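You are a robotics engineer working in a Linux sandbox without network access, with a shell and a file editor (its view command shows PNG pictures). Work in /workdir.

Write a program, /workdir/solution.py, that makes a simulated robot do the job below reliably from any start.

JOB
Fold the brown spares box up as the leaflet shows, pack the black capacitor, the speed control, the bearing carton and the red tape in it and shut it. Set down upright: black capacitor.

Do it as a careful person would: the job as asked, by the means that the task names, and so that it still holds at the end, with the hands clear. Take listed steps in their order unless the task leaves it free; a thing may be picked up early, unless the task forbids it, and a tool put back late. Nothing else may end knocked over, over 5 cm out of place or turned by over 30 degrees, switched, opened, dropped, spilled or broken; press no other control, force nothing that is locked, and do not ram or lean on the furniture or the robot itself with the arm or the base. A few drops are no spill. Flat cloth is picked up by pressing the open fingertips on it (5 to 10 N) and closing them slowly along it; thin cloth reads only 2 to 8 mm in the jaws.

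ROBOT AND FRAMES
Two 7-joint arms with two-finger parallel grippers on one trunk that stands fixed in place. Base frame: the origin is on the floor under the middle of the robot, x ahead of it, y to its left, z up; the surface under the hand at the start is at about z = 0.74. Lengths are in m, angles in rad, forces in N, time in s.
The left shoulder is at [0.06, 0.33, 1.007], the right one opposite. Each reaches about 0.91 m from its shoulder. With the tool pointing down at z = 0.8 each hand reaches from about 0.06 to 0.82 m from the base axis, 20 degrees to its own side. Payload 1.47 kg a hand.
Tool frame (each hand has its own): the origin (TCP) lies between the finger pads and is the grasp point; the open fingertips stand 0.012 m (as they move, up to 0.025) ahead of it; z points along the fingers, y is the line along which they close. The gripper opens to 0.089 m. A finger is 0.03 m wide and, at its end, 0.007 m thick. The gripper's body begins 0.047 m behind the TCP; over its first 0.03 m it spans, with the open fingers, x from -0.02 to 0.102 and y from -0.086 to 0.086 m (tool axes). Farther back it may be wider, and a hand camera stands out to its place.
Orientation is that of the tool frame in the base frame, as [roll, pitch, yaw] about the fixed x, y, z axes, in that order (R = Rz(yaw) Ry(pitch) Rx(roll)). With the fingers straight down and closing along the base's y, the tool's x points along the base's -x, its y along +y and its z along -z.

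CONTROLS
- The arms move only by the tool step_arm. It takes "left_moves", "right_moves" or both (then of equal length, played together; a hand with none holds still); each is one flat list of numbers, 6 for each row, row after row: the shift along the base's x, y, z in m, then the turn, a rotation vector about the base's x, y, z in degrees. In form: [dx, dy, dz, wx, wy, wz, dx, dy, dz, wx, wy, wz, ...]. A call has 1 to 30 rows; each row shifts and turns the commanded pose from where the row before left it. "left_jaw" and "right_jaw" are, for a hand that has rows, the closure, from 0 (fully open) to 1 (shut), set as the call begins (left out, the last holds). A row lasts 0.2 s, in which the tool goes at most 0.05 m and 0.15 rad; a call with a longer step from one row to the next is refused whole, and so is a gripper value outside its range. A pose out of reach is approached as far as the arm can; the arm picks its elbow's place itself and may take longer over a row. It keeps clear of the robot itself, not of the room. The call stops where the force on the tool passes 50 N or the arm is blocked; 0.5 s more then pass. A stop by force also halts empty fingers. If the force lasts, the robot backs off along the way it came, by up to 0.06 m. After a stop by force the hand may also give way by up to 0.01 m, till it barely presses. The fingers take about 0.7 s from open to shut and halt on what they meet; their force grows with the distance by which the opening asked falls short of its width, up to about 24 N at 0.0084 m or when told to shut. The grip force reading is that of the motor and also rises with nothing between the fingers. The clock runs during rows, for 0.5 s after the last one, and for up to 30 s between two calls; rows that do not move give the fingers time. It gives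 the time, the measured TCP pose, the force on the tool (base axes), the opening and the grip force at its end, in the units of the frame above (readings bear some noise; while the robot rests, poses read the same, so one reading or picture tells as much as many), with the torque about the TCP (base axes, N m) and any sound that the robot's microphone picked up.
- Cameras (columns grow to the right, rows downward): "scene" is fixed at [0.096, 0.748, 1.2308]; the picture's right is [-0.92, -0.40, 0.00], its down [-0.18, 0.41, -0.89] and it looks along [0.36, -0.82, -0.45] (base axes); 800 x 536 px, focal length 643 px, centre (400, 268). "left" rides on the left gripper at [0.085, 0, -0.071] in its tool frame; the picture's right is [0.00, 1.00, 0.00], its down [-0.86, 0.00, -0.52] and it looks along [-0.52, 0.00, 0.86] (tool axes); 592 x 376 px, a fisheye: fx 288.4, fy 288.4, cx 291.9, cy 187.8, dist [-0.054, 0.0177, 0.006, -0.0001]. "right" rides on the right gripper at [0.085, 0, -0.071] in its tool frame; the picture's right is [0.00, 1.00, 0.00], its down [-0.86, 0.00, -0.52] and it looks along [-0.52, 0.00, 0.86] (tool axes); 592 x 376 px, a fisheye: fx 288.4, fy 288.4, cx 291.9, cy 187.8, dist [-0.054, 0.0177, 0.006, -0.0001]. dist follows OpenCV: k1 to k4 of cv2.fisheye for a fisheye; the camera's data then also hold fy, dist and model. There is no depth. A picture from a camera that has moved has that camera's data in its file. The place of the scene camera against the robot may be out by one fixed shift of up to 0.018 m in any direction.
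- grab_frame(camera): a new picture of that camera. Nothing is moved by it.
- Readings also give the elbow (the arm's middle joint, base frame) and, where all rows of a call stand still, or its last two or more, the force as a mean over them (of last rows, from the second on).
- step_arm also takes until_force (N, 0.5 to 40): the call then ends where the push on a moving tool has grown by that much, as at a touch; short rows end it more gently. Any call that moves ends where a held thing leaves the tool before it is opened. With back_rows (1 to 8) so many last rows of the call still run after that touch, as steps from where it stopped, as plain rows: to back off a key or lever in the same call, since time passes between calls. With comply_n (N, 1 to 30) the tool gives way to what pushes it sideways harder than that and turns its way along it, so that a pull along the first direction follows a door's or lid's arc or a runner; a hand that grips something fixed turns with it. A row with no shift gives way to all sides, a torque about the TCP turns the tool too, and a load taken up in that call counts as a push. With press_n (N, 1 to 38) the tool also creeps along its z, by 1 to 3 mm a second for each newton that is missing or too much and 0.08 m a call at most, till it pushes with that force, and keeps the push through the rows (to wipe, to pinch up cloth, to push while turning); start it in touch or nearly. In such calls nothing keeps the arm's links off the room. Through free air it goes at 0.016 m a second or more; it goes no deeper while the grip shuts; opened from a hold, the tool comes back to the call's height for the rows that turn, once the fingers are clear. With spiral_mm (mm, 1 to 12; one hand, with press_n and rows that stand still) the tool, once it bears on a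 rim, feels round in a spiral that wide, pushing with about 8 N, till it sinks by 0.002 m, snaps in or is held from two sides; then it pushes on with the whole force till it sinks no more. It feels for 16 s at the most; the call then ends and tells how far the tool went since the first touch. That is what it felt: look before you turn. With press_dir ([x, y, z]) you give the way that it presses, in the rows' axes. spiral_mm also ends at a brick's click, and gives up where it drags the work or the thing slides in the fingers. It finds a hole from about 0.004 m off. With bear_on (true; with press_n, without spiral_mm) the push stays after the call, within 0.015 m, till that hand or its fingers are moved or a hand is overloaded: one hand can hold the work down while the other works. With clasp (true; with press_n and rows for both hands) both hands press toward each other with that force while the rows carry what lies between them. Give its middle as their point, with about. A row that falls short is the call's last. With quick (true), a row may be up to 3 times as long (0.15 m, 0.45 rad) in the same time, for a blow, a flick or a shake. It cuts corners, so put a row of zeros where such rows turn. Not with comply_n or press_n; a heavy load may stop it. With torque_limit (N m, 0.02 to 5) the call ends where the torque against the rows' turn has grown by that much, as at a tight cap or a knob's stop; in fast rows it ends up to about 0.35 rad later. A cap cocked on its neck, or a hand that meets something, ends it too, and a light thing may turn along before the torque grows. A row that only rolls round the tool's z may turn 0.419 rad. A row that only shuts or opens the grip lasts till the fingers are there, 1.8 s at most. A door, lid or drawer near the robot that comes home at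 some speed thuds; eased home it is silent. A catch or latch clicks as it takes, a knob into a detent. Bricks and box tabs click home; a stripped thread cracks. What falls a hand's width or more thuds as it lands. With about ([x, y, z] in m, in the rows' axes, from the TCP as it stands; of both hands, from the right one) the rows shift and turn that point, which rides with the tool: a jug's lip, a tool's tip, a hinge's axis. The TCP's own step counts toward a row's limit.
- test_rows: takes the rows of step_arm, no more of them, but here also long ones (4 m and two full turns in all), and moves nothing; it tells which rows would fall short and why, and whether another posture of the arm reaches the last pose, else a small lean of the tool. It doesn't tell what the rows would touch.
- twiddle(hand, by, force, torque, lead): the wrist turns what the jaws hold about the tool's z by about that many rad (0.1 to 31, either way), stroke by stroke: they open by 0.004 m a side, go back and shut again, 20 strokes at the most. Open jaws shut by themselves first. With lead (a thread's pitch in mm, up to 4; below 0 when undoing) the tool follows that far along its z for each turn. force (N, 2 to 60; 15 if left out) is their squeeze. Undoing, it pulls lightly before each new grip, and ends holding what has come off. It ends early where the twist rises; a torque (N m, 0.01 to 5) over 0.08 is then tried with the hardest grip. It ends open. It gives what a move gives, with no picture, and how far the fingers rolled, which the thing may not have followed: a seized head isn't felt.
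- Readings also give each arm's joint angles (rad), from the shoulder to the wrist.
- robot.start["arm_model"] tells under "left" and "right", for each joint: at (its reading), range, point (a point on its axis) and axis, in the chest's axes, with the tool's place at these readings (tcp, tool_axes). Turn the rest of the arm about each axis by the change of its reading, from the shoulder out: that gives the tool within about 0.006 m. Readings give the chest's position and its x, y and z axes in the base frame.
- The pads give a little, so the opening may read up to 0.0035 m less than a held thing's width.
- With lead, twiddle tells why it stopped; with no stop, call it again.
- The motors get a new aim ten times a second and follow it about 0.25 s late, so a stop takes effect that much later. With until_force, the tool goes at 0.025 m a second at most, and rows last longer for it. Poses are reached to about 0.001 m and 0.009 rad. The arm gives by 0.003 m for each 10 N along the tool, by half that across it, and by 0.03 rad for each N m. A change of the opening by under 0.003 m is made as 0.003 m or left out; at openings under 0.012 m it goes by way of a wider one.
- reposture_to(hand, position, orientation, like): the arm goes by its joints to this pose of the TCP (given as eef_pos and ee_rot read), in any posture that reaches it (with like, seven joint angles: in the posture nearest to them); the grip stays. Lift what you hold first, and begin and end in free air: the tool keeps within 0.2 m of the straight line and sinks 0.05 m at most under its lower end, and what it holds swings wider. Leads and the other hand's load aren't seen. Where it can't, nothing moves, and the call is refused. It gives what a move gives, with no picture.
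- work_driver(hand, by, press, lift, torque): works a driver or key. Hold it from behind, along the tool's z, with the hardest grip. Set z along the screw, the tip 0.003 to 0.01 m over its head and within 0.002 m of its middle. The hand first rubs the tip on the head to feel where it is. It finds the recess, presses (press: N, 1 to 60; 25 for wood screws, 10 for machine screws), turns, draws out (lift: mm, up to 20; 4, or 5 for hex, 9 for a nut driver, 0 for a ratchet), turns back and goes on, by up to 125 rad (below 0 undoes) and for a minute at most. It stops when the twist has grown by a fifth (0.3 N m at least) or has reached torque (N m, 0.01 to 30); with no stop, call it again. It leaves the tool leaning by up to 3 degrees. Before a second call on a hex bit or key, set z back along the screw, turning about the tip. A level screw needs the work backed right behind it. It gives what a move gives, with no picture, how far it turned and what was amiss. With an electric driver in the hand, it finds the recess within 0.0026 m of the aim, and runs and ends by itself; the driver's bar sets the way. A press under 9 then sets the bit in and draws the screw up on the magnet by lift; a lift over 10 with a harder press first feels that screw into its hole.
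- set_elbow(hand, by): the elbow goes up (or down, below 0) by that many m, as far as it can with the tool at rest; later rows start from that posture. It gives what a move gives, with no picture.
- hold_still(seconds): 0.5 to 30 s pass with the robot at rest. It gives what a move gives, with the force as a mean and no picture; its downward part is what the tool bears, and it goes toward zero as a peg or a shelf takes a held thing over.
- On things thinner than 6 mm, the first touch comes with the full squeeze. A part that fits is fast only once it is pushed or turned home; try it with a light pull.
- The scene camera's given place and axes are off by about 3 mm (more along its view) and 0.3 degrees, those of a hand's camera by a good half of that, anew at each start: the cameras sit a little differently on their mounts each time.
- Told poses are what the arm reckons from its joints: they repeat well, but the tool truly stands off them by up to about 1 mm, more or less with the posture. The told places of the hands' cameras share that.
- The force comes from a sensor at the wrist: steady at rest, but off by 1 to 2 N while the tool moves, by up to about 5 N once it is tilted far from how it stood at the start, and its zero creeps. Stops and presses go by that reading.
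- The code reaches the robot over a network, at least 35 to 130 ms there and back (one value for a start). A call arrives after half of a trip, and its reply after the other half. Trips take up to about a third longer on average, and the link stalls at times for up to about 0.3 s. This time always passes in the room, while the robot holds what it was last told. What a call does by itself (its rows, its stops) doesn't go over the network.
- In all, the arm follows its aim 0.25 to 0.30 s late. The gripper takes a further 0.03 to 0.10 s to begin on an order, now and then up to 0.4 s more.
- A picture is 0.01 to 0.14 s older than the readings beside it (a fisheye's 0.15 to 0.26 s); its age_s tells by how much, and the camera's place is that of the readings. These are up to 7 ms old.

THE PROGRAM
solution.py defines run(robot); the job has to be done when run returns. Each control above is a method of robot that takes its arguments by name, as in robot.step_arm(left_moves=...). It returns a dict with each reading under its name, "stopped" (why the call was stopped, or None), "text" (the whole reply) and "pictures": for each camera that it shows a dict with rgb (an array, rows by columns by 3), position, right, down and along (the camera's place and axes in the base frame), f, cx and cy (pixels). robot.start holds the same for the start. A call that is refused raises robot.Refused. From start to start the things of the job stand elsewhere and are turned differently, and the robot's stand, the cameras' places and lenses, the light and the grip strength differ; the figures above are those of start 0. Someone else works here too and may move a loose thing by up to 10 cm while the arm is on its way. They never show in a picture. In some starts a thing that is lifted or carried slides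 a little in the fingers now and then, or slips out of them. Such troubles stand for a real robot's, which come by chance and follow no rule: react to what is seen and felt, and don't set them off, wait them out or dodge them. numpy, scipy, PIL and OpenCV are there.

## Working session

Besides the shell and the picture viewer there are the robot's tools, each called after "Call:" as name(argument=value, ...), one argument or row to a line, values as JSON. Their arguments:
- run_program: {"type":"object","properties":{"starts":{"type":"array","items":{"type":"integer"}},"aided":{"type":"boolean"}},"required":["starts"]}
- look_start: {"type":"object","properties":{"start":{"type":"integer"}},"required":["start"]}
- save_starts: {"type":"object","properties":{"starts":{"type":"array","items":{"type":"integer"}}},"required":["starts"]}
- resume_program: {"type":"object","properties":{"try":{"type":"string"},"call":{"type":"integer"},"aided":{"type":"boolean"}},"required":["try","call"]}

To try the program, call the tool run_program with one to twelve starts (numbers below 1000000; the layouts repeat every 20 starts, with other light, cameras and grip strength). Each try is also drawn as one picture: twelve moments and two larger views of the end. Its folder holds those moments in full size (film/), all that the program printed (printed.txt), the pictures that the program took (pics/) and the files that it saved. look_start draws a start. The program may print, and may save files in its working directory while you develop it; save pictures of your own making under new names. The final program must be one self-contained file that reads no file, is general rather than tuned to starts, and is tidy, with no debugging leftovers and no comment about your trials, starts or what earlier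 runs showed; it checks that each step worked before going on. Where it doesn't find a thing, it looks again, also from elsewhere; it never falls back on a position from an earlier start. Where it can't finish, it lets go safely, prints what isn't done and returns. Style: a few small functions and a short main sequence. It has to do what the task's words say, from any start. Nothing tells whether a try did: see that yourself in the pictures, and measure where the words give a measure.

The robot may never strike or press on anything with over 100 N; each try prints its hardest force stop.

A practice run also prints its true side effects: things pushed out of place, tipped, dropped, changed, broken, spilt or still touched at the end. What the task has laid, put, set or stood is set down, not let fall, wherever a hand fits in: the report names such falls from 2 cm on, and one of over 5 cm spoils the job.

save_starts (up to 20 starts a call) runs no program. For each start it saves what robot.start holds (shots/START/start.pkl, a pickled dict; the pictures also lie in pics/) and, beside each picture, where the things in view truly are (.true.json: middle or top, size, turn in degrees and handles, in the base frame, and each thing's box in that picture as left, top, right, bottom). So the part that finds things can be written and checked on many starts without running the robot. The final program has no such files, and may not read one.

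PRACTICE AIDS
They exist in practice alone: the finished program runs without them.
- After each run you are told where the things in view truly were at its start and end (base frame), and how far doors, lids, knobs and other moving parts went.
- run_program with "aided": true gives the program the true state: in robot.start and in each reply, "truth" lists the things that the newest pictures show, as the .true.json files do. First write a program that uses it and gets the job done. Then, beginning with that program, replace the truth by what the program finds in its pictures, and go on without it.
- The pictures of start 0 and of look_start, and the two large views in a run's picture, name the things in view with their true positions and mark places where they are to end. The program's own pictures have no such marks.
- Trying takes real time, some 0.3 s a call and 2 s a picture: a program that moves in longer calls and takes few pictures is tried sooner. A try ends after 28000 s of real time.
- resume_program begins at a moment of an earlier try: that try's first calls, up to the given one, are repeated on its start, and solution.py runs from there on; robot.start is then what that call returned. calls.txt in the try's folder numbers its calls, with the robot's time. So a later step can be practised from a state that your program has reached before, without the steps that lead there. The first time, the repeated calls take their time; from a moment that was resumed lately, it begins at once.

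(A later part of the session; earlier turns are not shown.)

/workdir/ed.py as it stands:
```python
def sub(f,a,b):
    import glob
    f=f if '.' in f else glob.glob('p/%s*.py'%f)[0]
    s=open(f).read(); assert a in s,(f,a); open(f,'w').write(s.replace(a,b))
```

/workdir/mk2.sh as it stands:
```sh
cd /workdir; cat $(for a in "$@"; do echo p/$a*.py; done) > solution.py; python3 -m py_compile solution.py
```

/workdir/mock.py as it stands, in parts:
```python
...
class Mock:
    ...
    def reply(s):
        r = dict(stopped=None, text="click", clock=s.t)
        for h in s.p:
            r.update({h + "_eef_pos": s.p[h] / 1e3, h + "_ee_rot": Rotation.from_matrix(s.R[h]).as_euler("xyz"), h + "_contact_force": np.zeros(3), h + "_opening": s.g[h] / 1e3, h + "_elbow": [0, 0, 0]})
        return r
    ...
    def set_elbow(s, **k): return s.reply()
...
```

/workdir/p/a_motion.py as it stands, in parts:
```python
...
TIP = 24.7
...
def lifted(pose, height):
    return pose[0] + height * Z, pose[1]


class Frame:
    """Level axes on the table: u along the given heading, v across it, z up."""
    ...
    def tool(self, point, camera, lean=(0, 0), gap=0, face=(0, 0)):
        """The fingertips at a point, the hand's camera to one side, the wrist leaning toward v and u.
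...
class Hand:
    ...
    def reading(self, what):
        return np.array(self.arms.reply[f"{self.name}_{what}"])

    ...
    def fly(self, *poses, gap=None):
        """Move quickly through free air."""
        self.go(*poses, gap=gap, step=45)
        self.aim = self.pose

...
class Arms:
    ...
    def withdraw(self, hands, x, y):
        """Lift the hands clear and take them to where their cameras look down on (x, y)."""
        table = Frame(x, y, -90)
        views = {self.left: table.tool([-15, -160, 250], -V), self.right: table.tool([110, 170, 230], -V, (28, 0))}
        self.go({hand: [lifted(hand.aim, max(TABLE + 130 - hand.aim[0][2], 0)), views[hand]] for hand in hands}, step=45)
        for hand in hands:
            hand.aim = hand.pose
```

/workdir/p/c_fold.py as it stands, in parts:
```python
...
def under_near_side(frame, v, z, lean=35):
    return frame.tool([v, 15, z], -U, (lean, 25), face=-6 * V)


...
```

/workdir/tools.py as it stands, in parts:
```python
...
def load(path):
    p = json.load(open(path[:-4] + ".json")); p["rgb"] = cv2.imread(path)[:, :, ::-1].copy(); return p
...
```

```bash
cd /workdir && for s in 4 14 6; do echo == $s; tail -n 14 runs/039_start$s/trace.txt | cut -c1-330; cat runs/039_start$s/printed.txt | head -14 | cut -c1-200; done
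```

```text
== 4
30 look_at_box:733 l [595.  495.4 250. ] F[ 0.3 -0.3 -0.2] g0.0 e303 r [470.5 163.8 229.8] F[-0.1 -0.1  0.1] g88.8 e-234
34 push_to_edge:314 r [ 370.1 -207.9  230.1] F[-0.2  0.3 -0.1] g88.8 e-372
37 push_to_edge:315 l [746.3 388.1  84.9] F[ 0.2 -0.4 -0.6] g0.0 e304
39 push_to_edge:315 l [745.2 389.    9.5] F[0.  0.  0.3] g0.0 e299
41 push_to_edge:316 l [744.9 389.   -2.9] F[-0.3 -0.6  0.2] g0.0 e300 stopped in row 5 (left hand): the force on the tool changed by as much as was asked; the commanded pose now lies on the row's line, as far along as the tool got
43 push_to_edge:318 l [712.  390.1  -2.7] F[ 0.5 -0.3  0.1] g0.0 e295
44 push_to_edge:319 l [714.5 390.7   2.7] F[ 0.2 -0.4 -0.2] g0.0 e296
48 look_at_box:733 l [595.  491.7 249. ] F[ 0.  -0.2  0. ] g0.0 e308 r [470.2 161.8 229.9] F[0.1 0.  0.1] g88.8 e-238
50 crease_far_side:335 l [679.7 295.8  85.6] F[ 0.4  0.  -0.3] g88.8 e266
52 crease_far_side:335 l [680.3 295.4  -0.1] F[ 0.  -0.2 -0.1] g88.8 e270
54 crease_far_side:335 l [678.6 296.  -11.7] F[ 0.   0.3 11.4] g89.2 e270
55 crease_far_side:335 l [678.7 296.  -12.1] F[ 0.9 -0.6 16.7] g89.2 e276
56 crease_far_side:335 l [678.8 296.  -12.3] F[-1.   0.1 21.3] g89.2 e275
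57 crease_far_side:336 r [468.1 165.  226.5] F[ 0.1 -0.2  0. ] g0.0 e-236 right hand out of reach, approached as far as the arm can: row 1 (row 1: the arm would meet the other arm; short by 0.011 m and 0.07 rad)
11 first 637,304,80
edge 450 work [552.  272.1]
30 h_to_edge 582,303,85
48 h_to_edge 559,302,87
Traceback (most recent call last):
  File "solution.py", line 681, in run
    fold(arms, box)
    ~~~~^^^^^^^^^^^
  File "solution.py", line 654, in fold
    perform(arms, box, crease_far_side, expect={"far": (10, 50)})
== 14
10 survey:729 l [381.3 335.4 250. ] F[0.4 0.5 0.2] g88.8 e416 r [256.9   4.7 229.7] F[ 1.3  1.2 -0.2] g88.8 e-347
12 push_to_edge:314 r [ 369.6 -210.7  229.3] F[ 0.7  0.7 -0.4] g88.8 e-383
15 push_to_edge:315 l [528.9 259.9  84.9] F[0.4 0.3 0.2] g0.0 e290
17 push_to_edge:315 l [527.2 259.    9.4] F[0.1 0.5 0.3] g0.0 e245
18 push_to_edge:316 l [528.2 259.4   0. ] F[-0.1  0.3  0.9] g0.0 e242 stopped in row 5 (left hand): the force on the tool changed by as much as was asked; the commanded pose now lies on the row's line, as far along as the tool got
20 push_to_edge:318 l [493.6 260.5   2.8] F[2.2 0.1 4.9] g0.0 e252
21 push_to_edge:319 l [494.  261.1   5.6] F[0.  0.3 0. ] g0.0 e253
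25 look_at_box:733 l [381.6 334.3 249.8] F[0.5 0.2 0. ] g0.0 e425 r [256.8   5.8 230.9] F[ 1.1  0.3 -0.4] g88.8 e-346
27 crease_far_side:335 l [467.2 193.5  85.3] F[0.1 0.5 0.3] g88.8 e290
29 crease_far_side:335 l [466.9 194.2   0.5] F[-0.2  0.6  0.3] g88.8 e249
31 crease_far_side:335 l [467.  192.5  -9.3] F[-1.8  1.3 21.9] g89.3 e244
34 crease_far_side:336 r [189.6 189.1  85.1] F[ 2.   0.2 -0.4] g0.0 e-205
37 crease_far_side:336 r [190.1 190.1  15. ] F[1.5 0.3 0. ] g0.0 e-157
39 crease_far_side:336 r [189.1 189.8  -9.1] F[1.5 0.3 0.2] g0.0 e-142 right hand out of reach, approached as far as the arm can: row 8 (row 8: the arm would meet the robot's body; short by 0.004 m and 0.0 rad)
9 first 367,205,-96
edge 230 work [440.  175.6]
25 h_to_edge 346,198,-92
Traceback (most recent call last):
  File "solution.py", line 681, in run
    fold(arms, box)
    ~~~~^^^^^^^^^^^
  File "solution.py", line 654, in fold
    perform(arms, box, crease_far_side, expect={"far": (10, 50)})
    ~~~~~~~^^^^^^^^^^^^^^^^^^^^^^^^^^^^^^^^^^^^^^^^^^^^^^^^^^^^^^
== 6
129 crease_far_side:340 r [389.5 185.  -19.3] F[ 0.2 -1.2 -1.3] g0.0 e-83
130 crease_far_side:341 r [384.2 184.9  36.7] F[ 0.5 -1.1 -1.6] g0.0 e-117
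135 look_at_box:733 l [559.3 337.  248.2] F[ 0.3  0.1 -1.1] g88.5 e330 r [435.6   7.5 229.6] F[ 0.  -0.7 -1.4] g0.0 e-237
137 fold_near_side:347 l [573.7 208.5  85. ] F[-0.2 -0.1 -0.4] g88.5 e299
139 fold_near_side:347 l [573.7 208.4  -1.6] F[-0.1  0.3 -0.5] g88.5 e292
140 fold_near_side:347 l [574.2 208.7 -10.3] F[ 0.3 -0.3 16.5] g89.3 e291
142 fold_near_side:347 l [574.2 208.7 -10.4] F[-1.8  0.8 25. ] g89.3 e291
145 fold_near_side:348 r [383.1 181.   84.5] F[ 0.2 -1.2 -1.5] g0.0 e-150
146 fold_near_side:348 r [384.9 180.6  15.7] F[ 0.4 -0.9 -1.1] g0.0 e-106
149 fold_near_side:348 r [384.7 180.7 -19.2] F[ 0.1 -1.1 -1.3] g0.0 e-84
155 fold_near_side:350 r [460.7 186.3  21.2] F[-13.5  -7.3  11.7] g0.0 e-67
167 fold_near_side:352 r [415.2 181.7  53.1] F[ 0.3 -0.8 -0.9] g0.0 e-74
172 look_at_box:733 l [554.1 336.2 251.1] F[ 0.1  0.2 -0.4] g88.5 e330 r [428.7   4.7 229.7] F[-0.3 -0.6 -1.3] g0.0 e-46
176 move_to_work_place:365 r [439.9 181.5  97.1] F[ 1.2 -0.3 -0.5] g40.2 e-111 right hand out of reach, approached as far as the arm can: row 16 (row 16: the arm is stretched; short by 0.008 m and 0.052 rad)
10 first 601,200,-66
edge 450 work [552 170]
27 h_to_edge 566,201,-77
44 h_to_edge 553,205,-83
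61 h_to_edge 546,207,-87
98 _far_side 545,208,-87
135 _far_side 539,206,-86 far14
171 near_side 537,207,-86 near86 nfe-9 nbe-9
Traceback (most recent call last):
  File "solution.py", line 681, in run
```

```bash
cd /workdir && cat mock.py lay.py tools.py tile.py; ls runs/039_start6 runs/039_start6/film; ls shots/0
```

```text
"""Offline reach and hand-to-hand clearance check of the planned poses."""
import sys, numpy as np, lay
from scipy.spatial.transform import Rotation
src = "".join(open("p/%s.py" % n).read() for n in ("a_motion", "b_model", "c_fold", "d_pack", "e_main"))
S = {}; exec(compile(src, "sol", "exec"), S)
SH = {"left": np.array([60, 330, 1007.]), "right": np.array([60, -330, 1007.])}
def arm(h, p, R):
    fl = p - R[:, 2] * 247.3; E = SH[h] + [0, 0, 298]
    for _ in range(4):
        r = E - fl; r -= R[:, 2] * (r @ R[:, 2]); W = fl + 76 * r / np.linalg.norm(r)
        d = np.linalg.norm(W - SH[h]); e = (W - SH[h]) / d; dd = min(d, 648.7)
        a = (297.7**2 - 351.2**2 + dd * dd) / 2 / dd; up = np.array([0, 0, 1.]) - e * e[2]
        E = SH[h] + a * e + np.sqrt(max(297.7**2 - a * a, 0)) * up / np.linalg.norm(up)
    return fl, W, E, d
def balls(h, p, R, g):
    fl, W, E, d = arm(h, p, R)
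    L = [((0, s * (g / 2 + 3), 12), 13) for s in (-1, 1)] + [((0, s * (g / 2 + 8), -15), 16) for s in (-1, 1)] + [((0, s * (g / 2 + 22), -50), 20) for s in (-1, 1)]
    L += [((0, 0, -68), 21), ((85, 0, -75), 20), ((60, 0, -100), 12), ((0, 0, -115), 42), ((0, 0, -160), 46), ((0, 0, -205), 46), ((0, 0, -247), 48)]
    B = [(p + R @ c, r) for c, r in L]
    B += [(W + t * (E - W), 46) for t in np.linspace(0, 1, 8)] + [(E + t * (SH[h] - E), 52) for t in np.linspace(0, 1, 6)] + [(SH[h] - [0, 0, z], 64) for z in (0, 70, 140, 210)]
    return np.array([b[0] for b in B]), np.array([b[1] for b in B]), d
class Mock:
    def __init__(s):
        s.p = {"left": np.array([450, 100, 1040.]), "right": np.array([380, -260, 1080.])}
        s.R = {h: np.diag([-1., 1, -1]) for h in s.p}; s.g = {h: 88.8 for h in s.p}; s.t = 0; s.bad = {}
    def reply(s):
        r = dict(stopped=None, text="click", clock=s.t)
        for h in s.p:
            r.update({h + "_eef_pos": s.p[h] / 1e3, h + "_ee_rot": Rotation.from_matrix(s.R[h]).as_euler("xyz"), h + "_contact_force": np.zeros(3), h + "_opening": s.g[h] / 1e3, h + "_elbow": [0, 0, 0]})
        return r
    def hold_still(s, seconds): s.t += seconds + .5; return s.reply()
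    def set_elbow(s, **k): return s.reply()
    def note(s, kind, v):
        f = sys._getframe(2)
        while f.f_back.f_code.co_name not in ("perform", "run", "<module>", "attempt"): f = f.f_back
        k = (f.f_code.co_name, kind)
        if v > s.bad.get(k, (-1e9,))[0]: s.bad[k] = (v, f.f_lineno)
    def step_arm(s, **k):
        M = {h: np.reshape(k[h + "_moves"], (-1, 6)) for h in s.p if h + "_moves" in k}
        for h in M:
            if h + "_jaw" in k: s.g[h] = 88.8 * (1 - k[h + "_jaw"])
        for i in range(len(next(iter(M.values())))):
            for h, m in M.items():
                assert np.linalg.norm(m[i, :3]) <= .05 and np.radians(np.linalg.norm(m[i, 3:])) <= .15, m[i]
                s.p[h] = s.p[h] + m[i, :3] * 1e3; s.R[h] = Rotation.from_rotvec(m[i, 3:], degrees=True).as_matrix() @ s.R[h]
            B = {h: balls(h, s.p[h], s.R[h], s.g[h]) for h in s.p}
            for h in M:
                if B[h][2] > 630: s.note(h[0] + "far", B[h][2])
                if B[h][2] < 175: s.note(h[0] + "near", -B[h][2])
            D = np.linalg.norm(B["left"][0][:, None] - B["right"][0], axis=2) - B["left"][1][:, None] - B["right"][1]
            if D.min() < 25: s.note("gap", -D.min())
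            s.t += .2
        s.t += .5
        return s.reply()
def trial(n):
    T = lay.truth(n); b = T["brown spares box"]
    P = {k: np.r_[np.array(T[k]["centre"][:2]) * 1e3, 752, T[k]["yaw"]] for k in S["SPARES"]}
    board = lay.rect(T["spares board"]) if "spares board" in T else np.array([p[:2] for p in P.values()]) + (0, 60)
    m = Mock(); arms = S["Arms"](m)
    S["Hand"].pinch = lambda self, a, b, w: self.jaws((a + b) / 2)
    S["Hand"].hold_down = lambda self, pose, n, gap=0: self.reach(pose, gap)
    def fs(arms, box, name):
        x, y = box.board.mean(0)[:2]; arms.right.fly(S["Frame"](x, y, -90).tool([50, 0, 190], -S["V"], (22, 0)), gap=88.8); return P
    S["find_spares"] = fs; S["look_closely"] = lambda *a: P
    box = S["Box"](arms, [*np.array(b["centre"][:2]) * 1e3, b["yaw"] + 90], lay.EDGE[n], board)
    def look():
        arms.withdraw([arms.left, arms.right], min(box.place[0], 580), box.place[1] - 30 * box.lid_side)
    def perform(arms, box, step, *a, expect={}, **k):
        step(arms, box, *a)
        nm = step.__name__
        if nm == "push_to_edge": box.place = np.array([box.edge + 113, box.place[1], -90 * box.lid_side])
        if nm == "move_to_work_place": box.place[:2] = box.work_place
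        if nm == "move_toward_board": box.place[:] = max(box.edge + 104 + a[1], 440), max(box.board[:, 1].max() + a[0], 90), a[1] - 90 * box.lid_side
        box.angles.update({k: np.mean(v) for k, v in expect.items()})
        box.angles.update({"raise_back": {"back": a[0] * .42 if a and nm == "raise_back" else 0}, "fold_flap": {"back": 5}, "crease_lid": {"back": 47, "lid": 26}, "tuck_wings": {"lid": 63}}.get(nm, {}))
        look()
    S["perform"] = perform
    arms.withdraw([arms.left, arms.right], 500, 0); look()
    S["fold"](arms, box)
    for k in S["SPARES"]: perform(arms, box, S["pack"], k)
    S["shut"](arms, box)
    print(n, np.round(box.work_place), "%ds" % m.t, "; ".join("%s:%d %s %d" % (k[0][-9:], v[1], k[1], abs(v[0]) if k[1] != "gap" else -v[0]) for k, v in m.bad.items()))
for n in map(int, sys.argv[1:]) if sys.argv[1:] else range(20): trial(n)
import json,glob,numpy as np
EDGE=[285,340,430,378,450,335,450,400,280,325,385,385,385,335,230,290,270,390,385,280]
def truth(s):
    T={}
    for f in glob.glob('shots/%d/pics/*.true.json'%s):
        d=json.load(open(f))
        for t in (d if isinstance(d,list) else d.get('things',d)): T[t['name']]=t
    return T
def rect(t):
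    c=np.array(t['centre'][:2])*1e3; a=np.radians(t['yaw']); R=np.array([[np.cos(a),-np.sin(a)],[np.sin(a),np.cos(a)]])
    return c+np.array([[1,1],[1,-1],[-1,-1],[-1,1]])*np.array(t['size'][:2])*500@R.T
if __name__=='__main__':
  for s in range(20):
    T=truth(s); b=T['brown spares box']
    it=[T[n] for n in ('black capacitor','speed control','bearing carton','red tape') if n in T]
    P=np.array([t['centre'][:2] for t in it])*1e3
    print(s,EDGE[s],'box',np.round(np.array(b['centre'])*1e3),(b['yaw']+90+180)%360-180,'items',P.mean(0).round(),'maxy',P[:,1].max(),'far',np.hypot(*(P-[60,-330]).T).max().round(), 'board',rect(T['spares board']).round().tolist() if 'spares board' in T else None, [t['foot_top_z'][0] for t in it][:1], b['size'])
import numpy as np, cv2, json, pickle
def project(pic, P):
    d = np.asarray(P, float) - np.asarray(pic["position"])
    x, y, z = d @ np.asarray(pic["right"]), d @ np.asarray(pic["down"]), d @ np.asarray(pic["along"])
    if pic.get("model") == "fisheye":
        r = np.hypot(x, y) + 1e-12
        t = np.arctan2(r, z); k = pic["dist"]; t2 = t * t
        s = t * (1 + t2 * (k[0] + t2 * (k[1] + t2 * (k[2] + t2 * k[3])))) / r
    else:
        s = 1 / np.maximum(z, 1e-6)
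    return np.stack([pic["cx"] + pic["f"] * x * s, pic["cy"] + pic.get("fy", pic["f"]) * y * s], -1)
def load(path):
    p = json.load(open(path[:-4] + ".json")); p["rgb"] = cv2.imread(path)[:, :, ::-1].copy(); return p
def ortho(pic, o, ex, ey, us, vs):
    U, V = np.meshgrid(us, vs)
    uv = project(pic, o + U[..., None] * ex + V[..., None] * ey).astype(np.float32)
    return cv2.remap(pic["rgb"], uv[..., 0] - .5, uv[..., 1] - .5, cv2.INTER_CUBIC)
import sys,glob,cv2,numpy as np
run=sorted(glob.glob('runs/*'))[-1] if sys.argv[1]=='.' else glob.glob('runs/'+sys.argv[1]+'*')[0]
fs=sorted(glob.glob(run+'/pics/*'+(sys.argv[2] if len(sys.argv)>2 else '')+'.png'))
if len(sys.argv)>3: fs=eval('fs['+sys.argv[3]+']')
ims=[cv2.putText(cv2.resize(cv2.imread(f),(520,330),interpolation=cv2.INTER_AREA),f.split('/')[-1],(5,18),0,.5,(0,255,255)) for f in fs]
n=3 if len(ims)>4 or len(ims)==3 else min(2,len(ims))
while len(ims)%n: ims.append(ims[0]*0)
cv2.imwrite('v/a.png',np.vstack([np.hstack(ims[i:i+n]) for i in range(0,len(ims),n)]))
runs/039_start6:
calls.txt
film
film.png
look001.pkl
look002.pkl
look003.pkl
look004.pkl
look005.pkl
look006.pkl
look007.pkl
look008.pkl
pics
printed.txt
solution.py
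trace.txt

runs/039_start6/film:
00_0s.png
01_8s.png
02_28s.png
03_40s.png
04_56s.png
05_67s.png
06_88s.png
07_98s.png
08_119s.png
09_135s.png
10_166s.png
11_176s.png
pics
start.pkl
```

View /workdir/runs/039_start6/film.png

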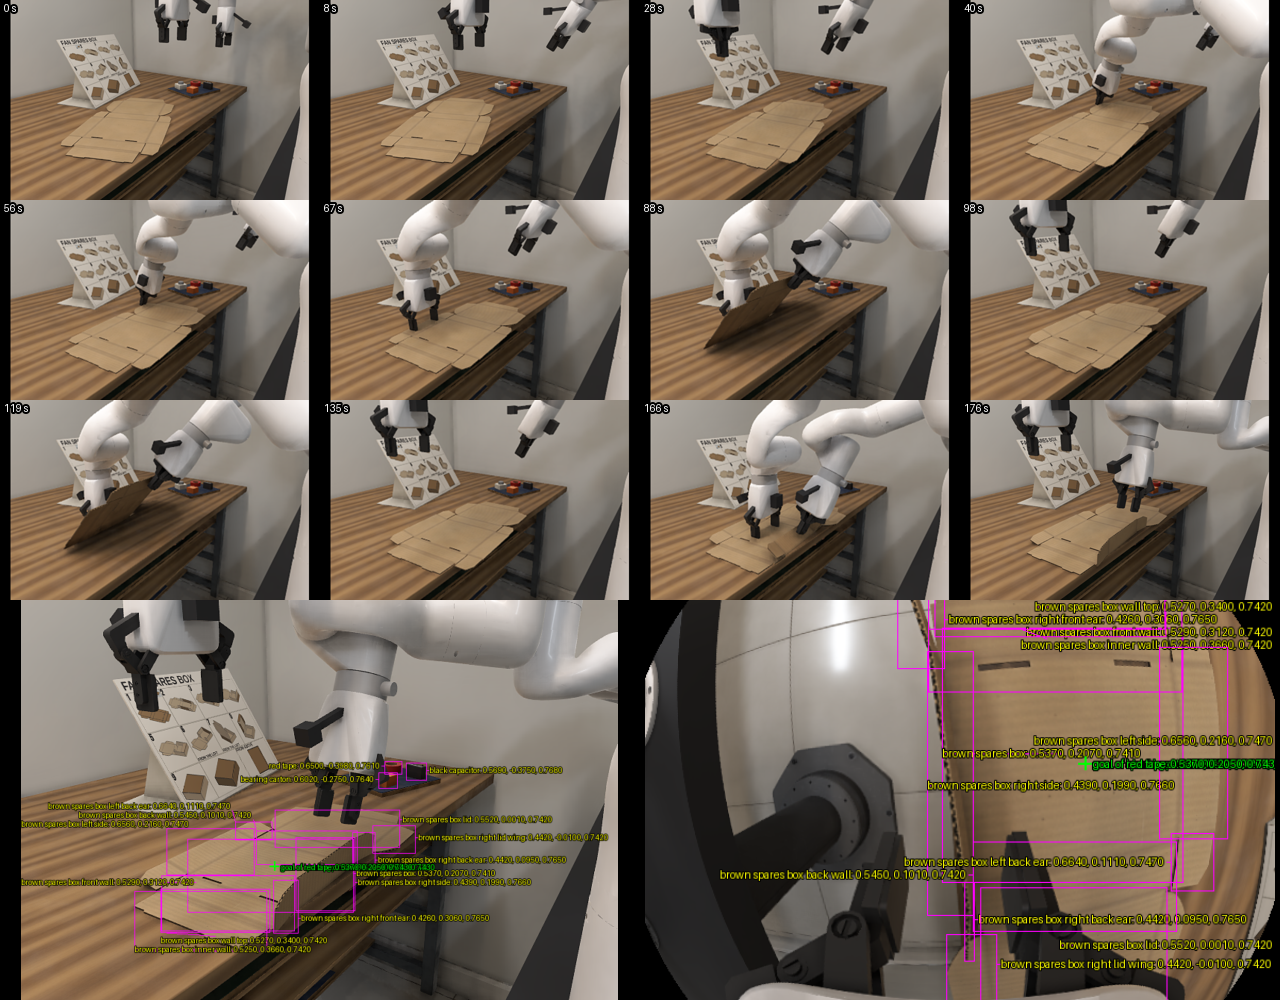

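```bash
cd /workdir && sed -n 18,45p runs/039_start6/trace.txt | cut -c1-140; python3 -c "
import pickle
s=pickle.load(open('shots/6/start.pkl','rb'))
print(s.keys())
m=s['arm_model']['right']
print(m)
"
```

```text
47 push_to_edge:314 r [ 370.3 -210.6  229.9] F[-0.3 -1.  -1.4] g88.9 e-299
50 push_to_edge:315 l [725.3 -20.5  84.8] F[ 0.1  0.1 -0.4] g0.0 e204
52 push_to_edge:315 l [727.1 -19.3  11.4] F[0.2 0.4 0. ] g0.0 e201
54 push_to_edge:316 l [726.5 -20.6   0.6] F[0.5 0.3 0.4] g0.0 e198 stopped in row 5 (left hand): the force on the tool changed by as much as
56 push_to_edge:318 l [699.4 -22.2   0.7] F[0.1 0.  0. ] g0.0 e204
56 push_to_edge:319 l [702.3 -21.7   5.9] F[ 0.1  0.3 -0.1] g0.0 e205
61 look_at_box:733 l [568.7 334.8 250.1] F[ 0.1  0.2 -0.5] g0.0 e328 r [443.7   4.9 230. ] F[-0.4 -0.7 -1.4] g88.9 e-224
64 crease_far_side:335 l [666.3 214.5  86.2] F[-0.1 -0.2  0. ] g88.5 e290
66 crease_far_side:335 l [666.7 214.3  -0.3] F[-0.1  0.1  0.1] g88.5 e286
67 crease_far_side:335 l [667.1 214.3  -9.2] F[ 0.7 -0.3 12.8] g89.3 e285
68 crease_far_side:335 l [667.2 214.4  -9.6] F[-1.6  0.2 20. ] g89.3 e286
73 crease_far_side:336 r [391.4 184.1  85.9] F[ 0.  -0.8 -1.4] g0.0 e-148
74 crease_far_side:336 r [391.3 183.7  14.9] F[ 0.  -1.1 -1.2] g0.0 e-102
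77 crease_far_side:336 r [390.6 183.8 -18.5] F[-0.1 -1.  -1.3] g0.0 e-85
81 crease_far_side:338 r [491.7 189.4 156. ] F[-1.  -0.7 -3.2] g0.0 e-180
92 crease_far_side:340 r [390.2 183.2 -19.5] F[ 0.1 -1.  -1.3] g0.0 e-85
94 crease_far_side:341 r [385.4 183.1  36.7] F[ 0.3 -1.1 -1.4] g0.0 e-118
98 look_at_box:733 l [561.  337.  249.5] F[-0.1 -0.1 -0.1] g88.5 e330 r [436.5   7.2 229.5] F[-0.5 -0.9 -1.3] g0.0 e-231
101 crease_far_side:335 l [665.3 215.4  86.6] F[-0.2  0.  -0.3] g88.5 e290
103 crease_far_side:335 l [665.  214.4   0.7] F[-0.3 -0.5  0.4] g88.5 e287
105 crease_far_side:335 l [666.1 214.6  -9.2] F[ 0.  -0.1 15.2] g89.3 e286
106 crease_far_side:335 l [666.1 214.6  -9.4] F[ 0.8 -1.  17.8] g89.3 e287
107 crease_far_side:335 l [666.2 214.6  -9.6] F[-0.8  0.2 22.8] g89.3 e287
110 crease_far_side:336 r [389.3 185.9  85.8] F[ 0.2 -0.7 -0.5] g0.0 e-147
112 crease_far_side:336 r [390.1 185.7  15.2] F[ 0.1 -1.  -1.3] g0.0 e-101
114 crease_far_side:336 r [388.9 185.1 -19.8] F[ 0.1 -1.  -1.1] g0.0 e-84
119 crease_far_side:338 r [489.4 190.9 154.6] F[-1.  -0.3 -3.2] g0.0 e-180
129 crease_far_side:340 r [389.5 185.  -19.3] F[ 0.2 -1.2 -1.3] g0.0 e-83
dict_keys(['stopped', 'text', 'clock', 'left_eef_pos', 'left_ee_rot', 'left_contact_force', 'left_ft_torque', 'left_opening', 'left_finger_force', 'left_joint angles', 'left_elbow', 'right_eef_pos', 'right_ee_rot', 'right_contact_force', 'right_ft_torque', 'right_opening', 'right_finger_force', 'right_joint angles', 'right_elbow', 'chest position', 'chest axes', 'pictures', 'arm_model'])
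{'at': [-1.47969, -0.51557, 1.24966, 2.1122, 0.51452, 1.2514, 2.69234], 'range': [[-3.05433, 3.05433], [-2.02458, 2.05949], [-3.05433, 3.05433], [-0.05236, 3.15905], [-3.05433, 3.05433], [-1.65806, 3.10669], [-3.05433, 3.05433]], 'point': [[0.06, -0.33, 0.0], [0.06, -0.33, 0.0], [0.0469, -0.1861, 0.2549], [0.0978, -0.196, 0.2631], [0.4261, -0.3124, 0.2192], [0.4261, -0.3124, 0.2192], [0.4944, -0.3455, 0.1221]], 'axis': [[0.0, 0.0, 1.0], [0.9958, 0.091, 0.0], [-0.0449, 0.491, 0.87], [0.2392, 0.8509, -0.4678], [0.8543, -0.4134, -0.315], [0.4353, 0.9003, -0.0008], [-0.0013, -0.0003, -1.0]], 'slides': [False, False, False, False, False, False, False], 'tcp': [0.4942, -0.3456, -0.0277], 'tool_axes': [[-1.0, 0.0012, 0.0013], [0.0012, 1.0, -0.0003], [-0.0013, -0.0003, -1.0]]}
```

```bash
cd /workdir && python3 -c "
import pickle
for i in (5,6,7,8):
    d=pickle.load(open('runs/039_start6/look%03d.pkl'%i,'rb'))
    print(d['tag'],{n[17:]:round(t['now']) for n,t in d['truth'].items() if 'now' in t}, [n for n in d['truth'] if 'now' not in d['truth'][n]])
"; python3 lay.py | cut -c1-190; cat runs/039_start6/calls.txt | tail -22 | cut -c1-100
```

```text
push_to_edge {'right lid wing': 0, 'right back ear': 0, 'wall top': 0, 'front wall': 0, 'inner wall': 0, 'lid': 0, 'left front ear': 0, 'back wall': 0, 'lid flap': 0, 'right front ear': 0} ['brown spares box', 'black capacitor', 'brown spares box inside', 'speed control', 'bearing carton', 'red tape']
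crease_far_side {'right lid wing': 0, 'right back ear': 0, 'wall top': 0, 'front wall': 0, 'inner wall': 0, 'lid': 0, 'left front ear': 0, 'back wall': 0, 'lid flap': 0, 'right front ear': 0} ['brown spares box', 'black capacitor', 'brown spares box inside', 'speed control', 'bearing carton', 'red tape']
crease_far_side {'right lid wing': 0, 'right back ear': 0, 'wall top': 0, 'front wall': 0, 'inner wall': 0, 'left front ear': 0, 'lid': 0, 'back wall': 0, 'lid flap': 0, 'left side': 14} ['brown spares box', 'black capacitor', 'brown spares box inside', 'speed control', 'bearing carton', 'red tape']
fold_near_side {'right back ear': -9, 'right lid wing': 0, 'wall top': 0, 'front wall': 0, 'inner wall': 0, 'right front ear': -9, 'lid': 0, 'left front ear': 0, 'back wall': 0, 'right side': 86} ['brown spares box', 'black capacitor', 'brown spares box inside', 'speed control', 'bearing carton', 'red tape']
0 285 box [479. 177. 741.] -118.0 items [ 476. -304.] maxy -240.0 far 484.0 board [[609.0, -315.0], [445.0, -430.0], [347.0, -291.0], [511.0, -176.0]] [0.752] [0.193, 0.163, 0.003]
1 340 box [524. 255. 741.] -77.0 items [ 603. -255.] maxy -190.0 far 615.0 board [[636.0, -384.0], [474.0, -266.0], [574.0, -128.0], [736.0, -246.0]] [0.752] [0.193, 0.163, 0.003]
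2 430 box [598. 137. 741.] -117.0 items [ 586. -294.] maxy -233.0 far 592.0 board [[716.0, -323.0], [537.0, -414.0], [460.0, -263.0], [639.0, -172.0]] [0.752] [0.193, 0.163, 0.003]
3 378 box [589. 152. 741.] -104.0 items [ 602. -359.] maxy -295.0 far 602.0 board None [0.752] [0.193, 0.163, 0.003]
4 450 box [637. 304. 741.] 80.0 items [ 634. -148.] maxy -87.0 far 668.0 board [[686.0, -270.0], [507.0, -179.0], [584.0, -28.0], [763.0, -119.0]] [0.752] [0.193, 0.163, 0.003]
5 335 box [473. 209. 741.] -106.0 items [ 635. -331.] maxy -264.0 far 639.0 board [[763.0, -296.0], [648.0, -460.0], [509.0, -362.0], [624.0, -198.0]] [0.752] [0.193, 0.163, 0.003]
6 450 box [601. 200. 741.] -66.0 items [ 626. -338.] maxy -275.0 far 622.0 board [[738.0, -267.0], [676.0, -457.0], [514.0, -405.0], [576.0, -215.0]] [0.752] [0.193, 0.163, 0.003]
7 400 box [520. 246. 741.] 86.0 items [ 641. -212.] maxy -158.0 far 649.0 board [[548.0, -305.0], [565.0, -106.0], [734.0, -121.0], [717.0, -320.0]] [0.752] [0.193, 0.163, 0.003]
8 280 box [464. 246. 741.] -103.0 items [ 432. -328.] maxy -266.0 far 439.0 board None [0.752] [0.193, 0.163, 0.003]
9 325 box [487. 237. 741.] -79.0 items [ 464. -250.] maxy -185.0 far 479.0 board [[335.0, -283.0], [453.0, -121.0], [591.0, -221.0], [473.0, -383.0]] [0.752] [0.193, 0.163, 0.003]
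10 385 box [601. 348. 741.] -85.0 items [ 576. -204.] maxy -139.0 far 595.0 board [[708.0, -206.0], [553.0, -332.0], [446.0, -200.0], [601.0, -74.0]] [0.752] [0.193, 0.163, 0.003]
11 385 box [555. 196. 741.] -81.0 items [ 681. -281.] maxy -229.0 far 684.0 board [[599.0, -176.0], [794.0, -218.0], [759.0, -384.0], [564.0, -342.0]] [0.752] [0.193, 0.163, 0.003]
12 385 box [526. 193. 741.] -73.0 items [ 490. -248.] maxy -189.0 far 497.0 board [[595.0, -169.0], [550.0, -364.0], [385.0, -325.0], [430.0, -130.0]] [0.752] [0.193, 0.163, 0.003]
13 335 box [539. 297. 741.] -97.0 items [ 620. -249.] maxy -186.0 far 618.0 board [[663.0, -123.0], [734.0, -310.0], [575.0, -371.0], [504.0, -184.0]] [0.752] [0.193, 0.163, 0.003]
14 230 box [367. 205. 741.] -96.0 items [ 478. -287.] maxy -224.0 far 473.0 board [[425.0, -408.0], [370.0, -215.0], [533.0, -168.0], [588.0, -361.0]] [0.752] [0.193, 0.163, 0.003]
15 290 box [467. 227. 741.] 74.0 items [ 434. -282.] maxy -218.0 far 430.0 board [[385.0, -404.0], [323.0, -214.0], [485.0, -162.0], [547.0, -352.0]] [0.752] [0.193, 0.163, 0.003]
16 270 box [416. 212. 741.] -97.0 items [ 418. -250.] maxy -204.0 far 426.0 board [[527.0, -326.0], [328.0, -343.0], [313.0, -174.0], [512.0, -157.0]] [0.752] [0.193, 0.163, 0.003]
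17 390 box [621. 338. 741.] -106.0 items [ 587. -237.] maxy -173.0 far 601.0 board [[466.0, -289.0], [557.0, -110.0], [708.0, -187.0], [617.0, -366.0]] [0.752] [0.193, 0.163, 0.003]
18 385 box [608. 299. 741.] -128.0 items [ 582. -246.] maxy -198.0 far 582.0 board [[470.0, -174.0], [669.0, -149.0], [690.0, -318.0], [491.0, -343.0]] [0.752] [0.193, 0.163, 0.003]
19 280 box [429. 166. 741.] -108.0 items [ 462. -303.] maxy -246.0 far 457.0 board [[560.0, -214.0], [532.0, -412.0], [364.0, -388.0], [392.0, -190.0]] [0.752] [0.193, 0.163, 0.003]
58 114.1 s step_arm
59 118.7 s step_arm
60 125.3 s hold_still
61 128.9 s step_arm
62 130.1 s step_arm
63 135.1 s step_arm
64 135.2 s grab_frame
65 135.3 s grab_frame
66 137.1 s step_arm
67 138.7 s step_arm
68 140.5 s step_arm
69 141.6 s step_arm
70 145.0 s step_arm
71 146.4 s step_arm
72 148.8 s step_arm
73 155.1 s step_arm
74 165.7 s hold_still
75 167.3 s step_arm
76 171.7 s step_arm
77 171.8 s grab_frame
78 171.9 s grab_frame
79 175.8 s step_arm
```

```bash
cd /workdir
cat > p/dev_t1.py <<'E'

np.set_printoptions(suppress=True, precision=2, linewidth=200)
def run(robot):
    arms = Arms(robot)
    h = arms.right
    show = lambda t: print(t, "%.1f" % arms.reply["clock"], h.reading("joint angles"), h.reading("elbow"))
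    show("now")
    f = Frame(537, 207, -86)
    arms.withdraw([h], 537, 177); show("home")
    arms.reply = robot.set_elbow(hand="right", by=0.3); show("elbow")
    r = robot.test_rows(right_moves=[0.05,0.2,-0.1,0,0,80, 0.3,0,0,0,0,0, -0.3,0,0,0,0,0]); print({k: v for k, v in r.items() if k not in ("truth",)})
    arms.reply = robot.reposture_to(hand="right", position=list(h.reading("eef_pos")), orientation=list(h.reading("ee_rot")), like=[0.8, 0, 0, 1.8, 0, 1.0, -2.2]); show("repost")
    h.aim = h.pose
    import pickle
    L = []
    def play(self, rows, options):
        for row in rows:
            _play(self, [row], options)
            L.append((h.pose, h.reading("joint angles"), h.reading("elbow")))
    _play = Arms.play; Arms.play = play
    for p in [(151, 185), (151, 100), (112, 118), (90, 133, 25), (67, 117, 20), (120, 155, 20)]:
        h.fly(under_near_side(f, *p)); show(p)
    arms.withdraw([h], 537, 177); show("home")
    pickle.dump(L, open("ik.pkl", "wb"))
E
sh mk2.sh a_ b_model c_ dev_t1
```

```text
(no output)
```

Call:
resume_program(
  try="039_start6",
  call=79,
)

```text
start 6: the program crashed; ended at 178 s after 2 calls; force stops 0; side effects: none; picture: runs/040_start6/film.png
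truly, at the start (base frame, m): brown spares box middle [0.601, 0.2, 0.741], turned -156.0 degrees; black capacitor middle [0.569, -0.375, 0.768], turned -13.0 degrees; brown spares box inside top [0.601, 0.198, 0.743], turned -156.0 degrees; speed control middle [0.681, -0.302, 0.77], turned -24.0 degrees; bearing carton middle [0.602, -0.275, 0.764], turned -10.0 degrees; red tape middle [0.65, -0.398, 0.761], turned -18.0 degrees; spares board middle [0.626, -0.336, 0.746], turned -18.0 degrees; brown spares box right side middle [0.491, 0.15, 0.741], turned to 0.0 degrees (shut 90.0, open 0.0); brown spares box right back ear middle [0.534, 0.055, 0.741], turned to 0.0 degrees (shut 90.0, open 0.0); brown spares box right front ear middle [0.447, 0.248, 0.741], turned to -0.0 degrees (shut 90.0, open 0.0); brown spares box back wall middle [0.644, 0.103, 0.741], turned to -0.0 degrees (shut 90.0, open 0.0); brown spares box right lid wing middle [0.586, -0.036, 0.741], turned to 0.0 degrees (shut 90.0, open 0.0); brown spares box lid middle [0.685, 0.012, 0.741], turned to 0.0 degrees (shut 90.0, open 0.0); brown spares box front wall middle [0.557, 0.296, 0.741], turned to -0.0 degrees (shut 90.0, open 0.0); brown spares box wall top middle [0.546, 0.321, 0.741], turned to -0.0 degrees (shut 90.0, open 0.0); brown spares box inner wall middle [0.535, 0.346, 0.741], turned to 0.0 degrees (shut 90.0, open 0.0)
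truly, at the end (base frame, m): brown spares box middle [0.537, 0.207, 0.741], turned -176.0 degrees; black capacitor middle [0.569, -0.375, 0.768], turned -13.0 degrees; brown spares box inside top [0.537, 0.205, 0.743], turned -176.0 degrees; speed control middle [0.681, -0.302, 0.77], turned -24.0 degrees; bearing carton middle [0.602, -0.275, 0.764], turned -10.0 degrees; red tape middle [0.65, -0.398, 0.761], turned -18.0 degrees; brown spares box right side middle [0.439, 0.199, 0.766], turned to 85.5 degrees (shut 90.0, open 0.0); brown spares box right back ear middle [0.442, 0.095, 0.765], turned to -9.2 degrees (shut 90.0, open 0.0); brown spares box right front ear middle [0.426, 0.306, 0.765], turned to -9.2 degrees (shut 90.0, open 0.0); brown spares box back wall middle [0.545, 0.101, 0.742], turned to 0.1 degrees (shut 90.0, open 0.0); brown spares box front wall middle [0.529, 0.312, 0.742], turned to 0.1 degrees (shut 90.0, open 0.0); brown spares box right lid wing middle [0.442, -0.01, 0.742], turned to 0.0 degrees (shut 90.0, open 0.0); brown spares box wall top middle [0.527, 0.34, 0.742], turned to -0.0 degrees (shut 90.0, open 0.0); brown spares box lid middle [0.552, 0.001, 0.742], turned to -0.1 degrees (shut 90.0, open 0.0); brown spares box inner wall middle [0.525, 0.366, 0.742], turned to -0.0 degrees (shut 90.0, open 0.0); brown spares box left side middle [0.656, 0.216, 0.747], turned to 13.6 degrees (shut 90.0, open 0.0)
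truly, parts that move: brown spares box right side turns from 90 (shut) to 0 (open) degrees: 0 at the start, 0 to 144.5 on the way, 85.5 at the end; brown spares box right back ear turns from 90 (shut) to 0 (open) degrees: 0 at the start, -23.3 to 0 on the way, -9.2 at the end; brown spares box right front ear turns from 90 (shut) to 0 (open) degrees: -0 at the start, -23.4 to -0 on the way, -9.2 at the end; brown spares box back wall turns from 90 (shut) to 0 (open) degrees: -0 at the start, -0.1 to 14.6 on the way, 0.1 at the end; brown spares box right lid wing turns from 90 (shut) to 0 (open) degrees: 0 at the start, 0 to 0 on the way, 0 at the end; brown spares box lid turns from 90 (shut) to 0 (open) degrees: 0 at the start, -0.1 to 0.1 on the way, -0.1 at the end; brown spares box front wall turns from 90 (shut) to 0 (open) degrees: -0 at the start, -0 to 0.6 on the way, 0.1 at the end; brown spares box wall top turns from 90 (shut) to 0 (open) degrees: -0 at the start, -0 to -0 on the way, -0 at the end
now 176.9 [-2.12 -1.37  1.76  0.45 -1.57 -1.48  2.23] [ 0.26 -0.11  1.06]
Traceback (most recent call last):
  File "solution.py", line 592, in run
    arms.withdraw([h], 537, 177); show("home")
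    ~~~~~~~~~~~~~^^^^^^^^^^^^^^^
  File "solution.py", line 215, in withdraw
    self.go({hand: [lifted(hand.aim, max(TABLE + 130 - hand.aim[0][2], 0)), views[hand]] for hand in hands}, step=45)
    ~~~~~~~^^^^^^^^^^^^^^^^^^^^^^^^^^^^^^^^^^^^^^^^^^^^^^^^^^^^^^^^^^^^^^^^^^^^^^^^^^^^^^^^^^^^^^^^^^^^^^^^^^^^^^^^^^
  File "solution.py", line 206, in go
    raise Trouble(stopped or "a pose is out of reach")
<run_path>.Trouble: a pose is out of reach
```

```bash
cd /workdir && cat > p/dev_t1.py <<'E'

np.set_printoptions(suppress=True, precision=2, linewidth=200)
def run(robot):
    arms = Arms(robot)
    h = arms.right
    show = lambda t: print(t, "%.1f" % arms.reply["clock"], h.reading("joint angles"), h.reading("elbow"))
    f = Frame(537, 207, -86)
    h.fly(lifted(h.aim, 0)) if 0 else 0
    p, R = Frame(537, 177, -90).tool([110, 170, 230], -V, (28, 0))
    arms.reply = robot.reposture_to(hand="right", position=list((p - TIP * R[:, 2]) / 1e3), orientation=list(Rotation.from_matrix(R).as_euler("xyz")), like=[0.8, 0, 0, 1.8, 0, 1.0, -2.2]); show("repost")
    r = robot.test_rows(right_moves=[0.05,0.2,-0.1,0,0,80, 0.3,0,0,0,0,0, -0.3,0,0,0,0,0]); print({k: v for k, v in r.items() if k not in ("truth",)})
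    h.aim = h.pose
    import pickle
    L = [(h.pose, h.reading("joint angles"), h.reading("elbow"))]
    def play(self, rows, options):
        for row in rows:
            _play(self, [row], options)
            L.append((h.pose, h.reading("joint angles"), h.reading("elbow")))
            pickle.dump(L, open("ik.pkl", "wb"))
    _play = Arms.play; Arms.play = play
    for p in [(151, 185), (171, -16), (171, 100), (112, 118), (90, 133, 25), (67, 117, 20), (120, 155, 20)]:
        h.fly(under_near_side(f, *p), gap=0); show(p)
    arms.withdraw([h], 537, 177); show("home")
    arms.reply = robot.set_elbow(hand="right", by=0.3); show("elbow")
    print(arms.reply["text"][-200:])
E
sh mk2.sh a_ b_model c_ dev_t1
```

```text
(no output)
```

Call:
resume_program(
  try="039_start6",
  call=79,
)

```text
start 6: the program crashed; ended at 177 s after 2 calls; force stops 0; side effects: none; picture: runs/041_start6/film.png
truly, at the start (base frame, m): brown spares box middle [0.601, 0.2, 0.741], turned -156.0 degrees; black capacitor middle [0.569, -0.375, 0.768], turned -13.0 degrees; brown spares box inside top [0.601, 0.198, 0.743], turned -156.0 degrees; speed control middle [0.681, -0.302, 0.77], turned -24.0 degrees; bearing carton middle [0.602, -0.275, 0.764], turned -10.0 degrees; red tape middle [0.65, -0.398, 0.761], turned -18.0 degrees; spares board middle [0.626, -0.336, 0.746], turned -18.0 degrees; brown spares box right side middle [0.491, 0.15, 0.741], turned to 0.0 degrees (shut 90.0, open 0.0); brown spares box right back ear middle [0.534, 0.055, 0.741], turned to 0.0 degrees (shut 90.0, open 0.0); brown spares box right front ear middle [0.447, 0.248, 0.741], turned to -0.0 degrees (shut 90.0, open 0.0); brown spares box back wall middle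 [0.644, 0.103, 0.741], turned to -0.0 degrees (shut 90.0, open 0.0); brown spares box right lid wing middle [0.586, -0.036, 0.741], turned to 0.0 degrees (shut 90.0, open 0.0); brown spares box lid middle [0.685, 0.012, 0.741], turned to 0.0 degrees (shut 90.0, open 0.0); brown spares box front wall middle [0.557, 0.296, 0.741], turned to -0.0 degrees (shut 90.0, open 0.0); brown spares box wall top middle [0.546, 0.321, 0.741], turned to -0.0 degrees (shut 90.0, open 0.0); brown spares box inner wall middle [0.535, 0.346, 0.741], turned to 0.0 degrees (shut 90.0, open 0.0)
truly, at the end (base frame, m): brown spares box middle [0.537, 0.207, 0.741], turned -176.0 degrees; black capacitor middle [0.569, -0.375, 0.768], turned -13.0 degrees; brown spares box inside top [0.537, 0.205, 0.743], turned -176.0 degrees; bearing carton middle [0.602, -0.275, 0.764], turned -10.0 degrees; red tape middle [0.65, -0.398, 0.761], turned -18.0 degrees; brown spares box right side middle [0.439, 0.199, 0.766], turned to 85.5 degrees (shut 90.0, open 0.0); brown spares box right back ear middle [0.442, 0.095, 0.765], turned to -9.2 degrees (shut 90.0, open 0.0); brown spares box right front ear middle [0.426, 0.306, 0.765], turned to -9.2 degrees (shut 90.0, open 0.0); brown spares box back wall middle [0.545, 0.101, 0.742], turned to 0.1 degrees (shut 90.0, open 0.0); brown spares box front wall middle [0.529, 0.312, 0.742], turned to 0.1 degrees (shut 90.0, open 0.0); brown spares box right lid wing middle [0.442, -0.01, 0.742], turned to 0.0 degrees (shut 90.0, open 0.0); brown spares box wall top middle [0.527, 0.34, 0.742], turned to -0.0 degrees (shut 90.0, open 0.0); brown spares box lid middle [0.552, 0.001, 0.742], turned to -0.1 degrees (shut 90.0, open 0.0); brown spares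 box inner wall middle [0.525, 0.366, 0.742], turned to -0.0 degrees (shut 90.0, open 0.0); brown spares box left side middle [0.656, 0.216, 0.747], turned to 13.6 degrees (shut 90.0, open 0.0); brown spares box left back ear middle [0.664, 0.111, 0.747], turned to 0.5 degrees (shut 90.0, open 0.0)
truly, parts that move: brown spares box right side turns from 90 (shut) to 0 (open) degrees: 0 at the start, 0 to 85.5 on the way, 85.5 at the end; brown spares box right back ear turns from 90 (shut) to 0 (open) degrees: 0 at the start, -9.2 to 0 on the way, -9.2 at the end; brown spares box right front ear turns from 90 (shut) to 0 (open) degrees: -0 at the start, -9.2 to -0 on the way, -9.2 at the end; brown spares box back wall turns from 90 (shut) to 0 (open) degrees: -0 at the start, -0 to 0.1 on the way, 0.1 at the end; brown spares box right lid wing turns from 90 (shut) to 0 (open) degrees: 0 at the start, 0 to 0 on the way, 0 at the end; brown spares box lid turns from 90 (shut) to 0 (open) degrees: 0 at the start, -0.1 to 0 on the way, -0.1 at the end; brown spares box front wall turns from 90 (shut) to 0 (open) degrees: -0 at the start, -0 to 0.1 on the way, 0.1 at the end; brown spares box wall top turns from 90 (shut) to 0 (open) degrees: -0 at the start, -0 to -0 on the way, -0 at the end
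Traceback (most recent call last):
  File "solution.py", line 593, in run
    arms.reply = robot.reposture_to(hand="right", position=list((p - TIP * R[:, 2]) / 1e3), orientation=list(Rotation.from_matrix(R).as_euler("xyz")), like=[0.8, 0, 0, 1.8, 0, 1.0, -2.2]); show("repost")
                 ~~~~~~~~~~~~~~~~~~^^^^^^^^^^^^^^^^^^^^^^^^^^^^^^^^^^^^^^^^^^^^^^^^^^^^^^^^^^^^^^^^^^^^^^^^^^^^^^^^^^^^^^^^^^^^^^^^^^^^^^^^^^^^^^^^^^^^^^^^^^^^^^^^^^^^^^^^^^^^^^^^^^^^^^^^
Refused: it found no way there; nothing moved
```

```bash
cd /workdir && python3 - <<'E'
from ed import sub
sub('p/dev_t1.py','''    h.fly(lifted(h.aim, 0)) if 0 else 0
''','''    show("now")
''')
sub('p/dev_t1.py','''    for p in [(151, 185)''','''    try:
      for p in [(151, 185)''')
sub('p/dev_t1.py','''    arms.withdraw([h], 537, 177); show("home")''','''      arms.withdraw([h], 537, 177); show("home")
    except Trouble as e: print(e)''')
E
sh mk2.sh a_ b_model c_ dev_t1
```

```text
(no output)
```

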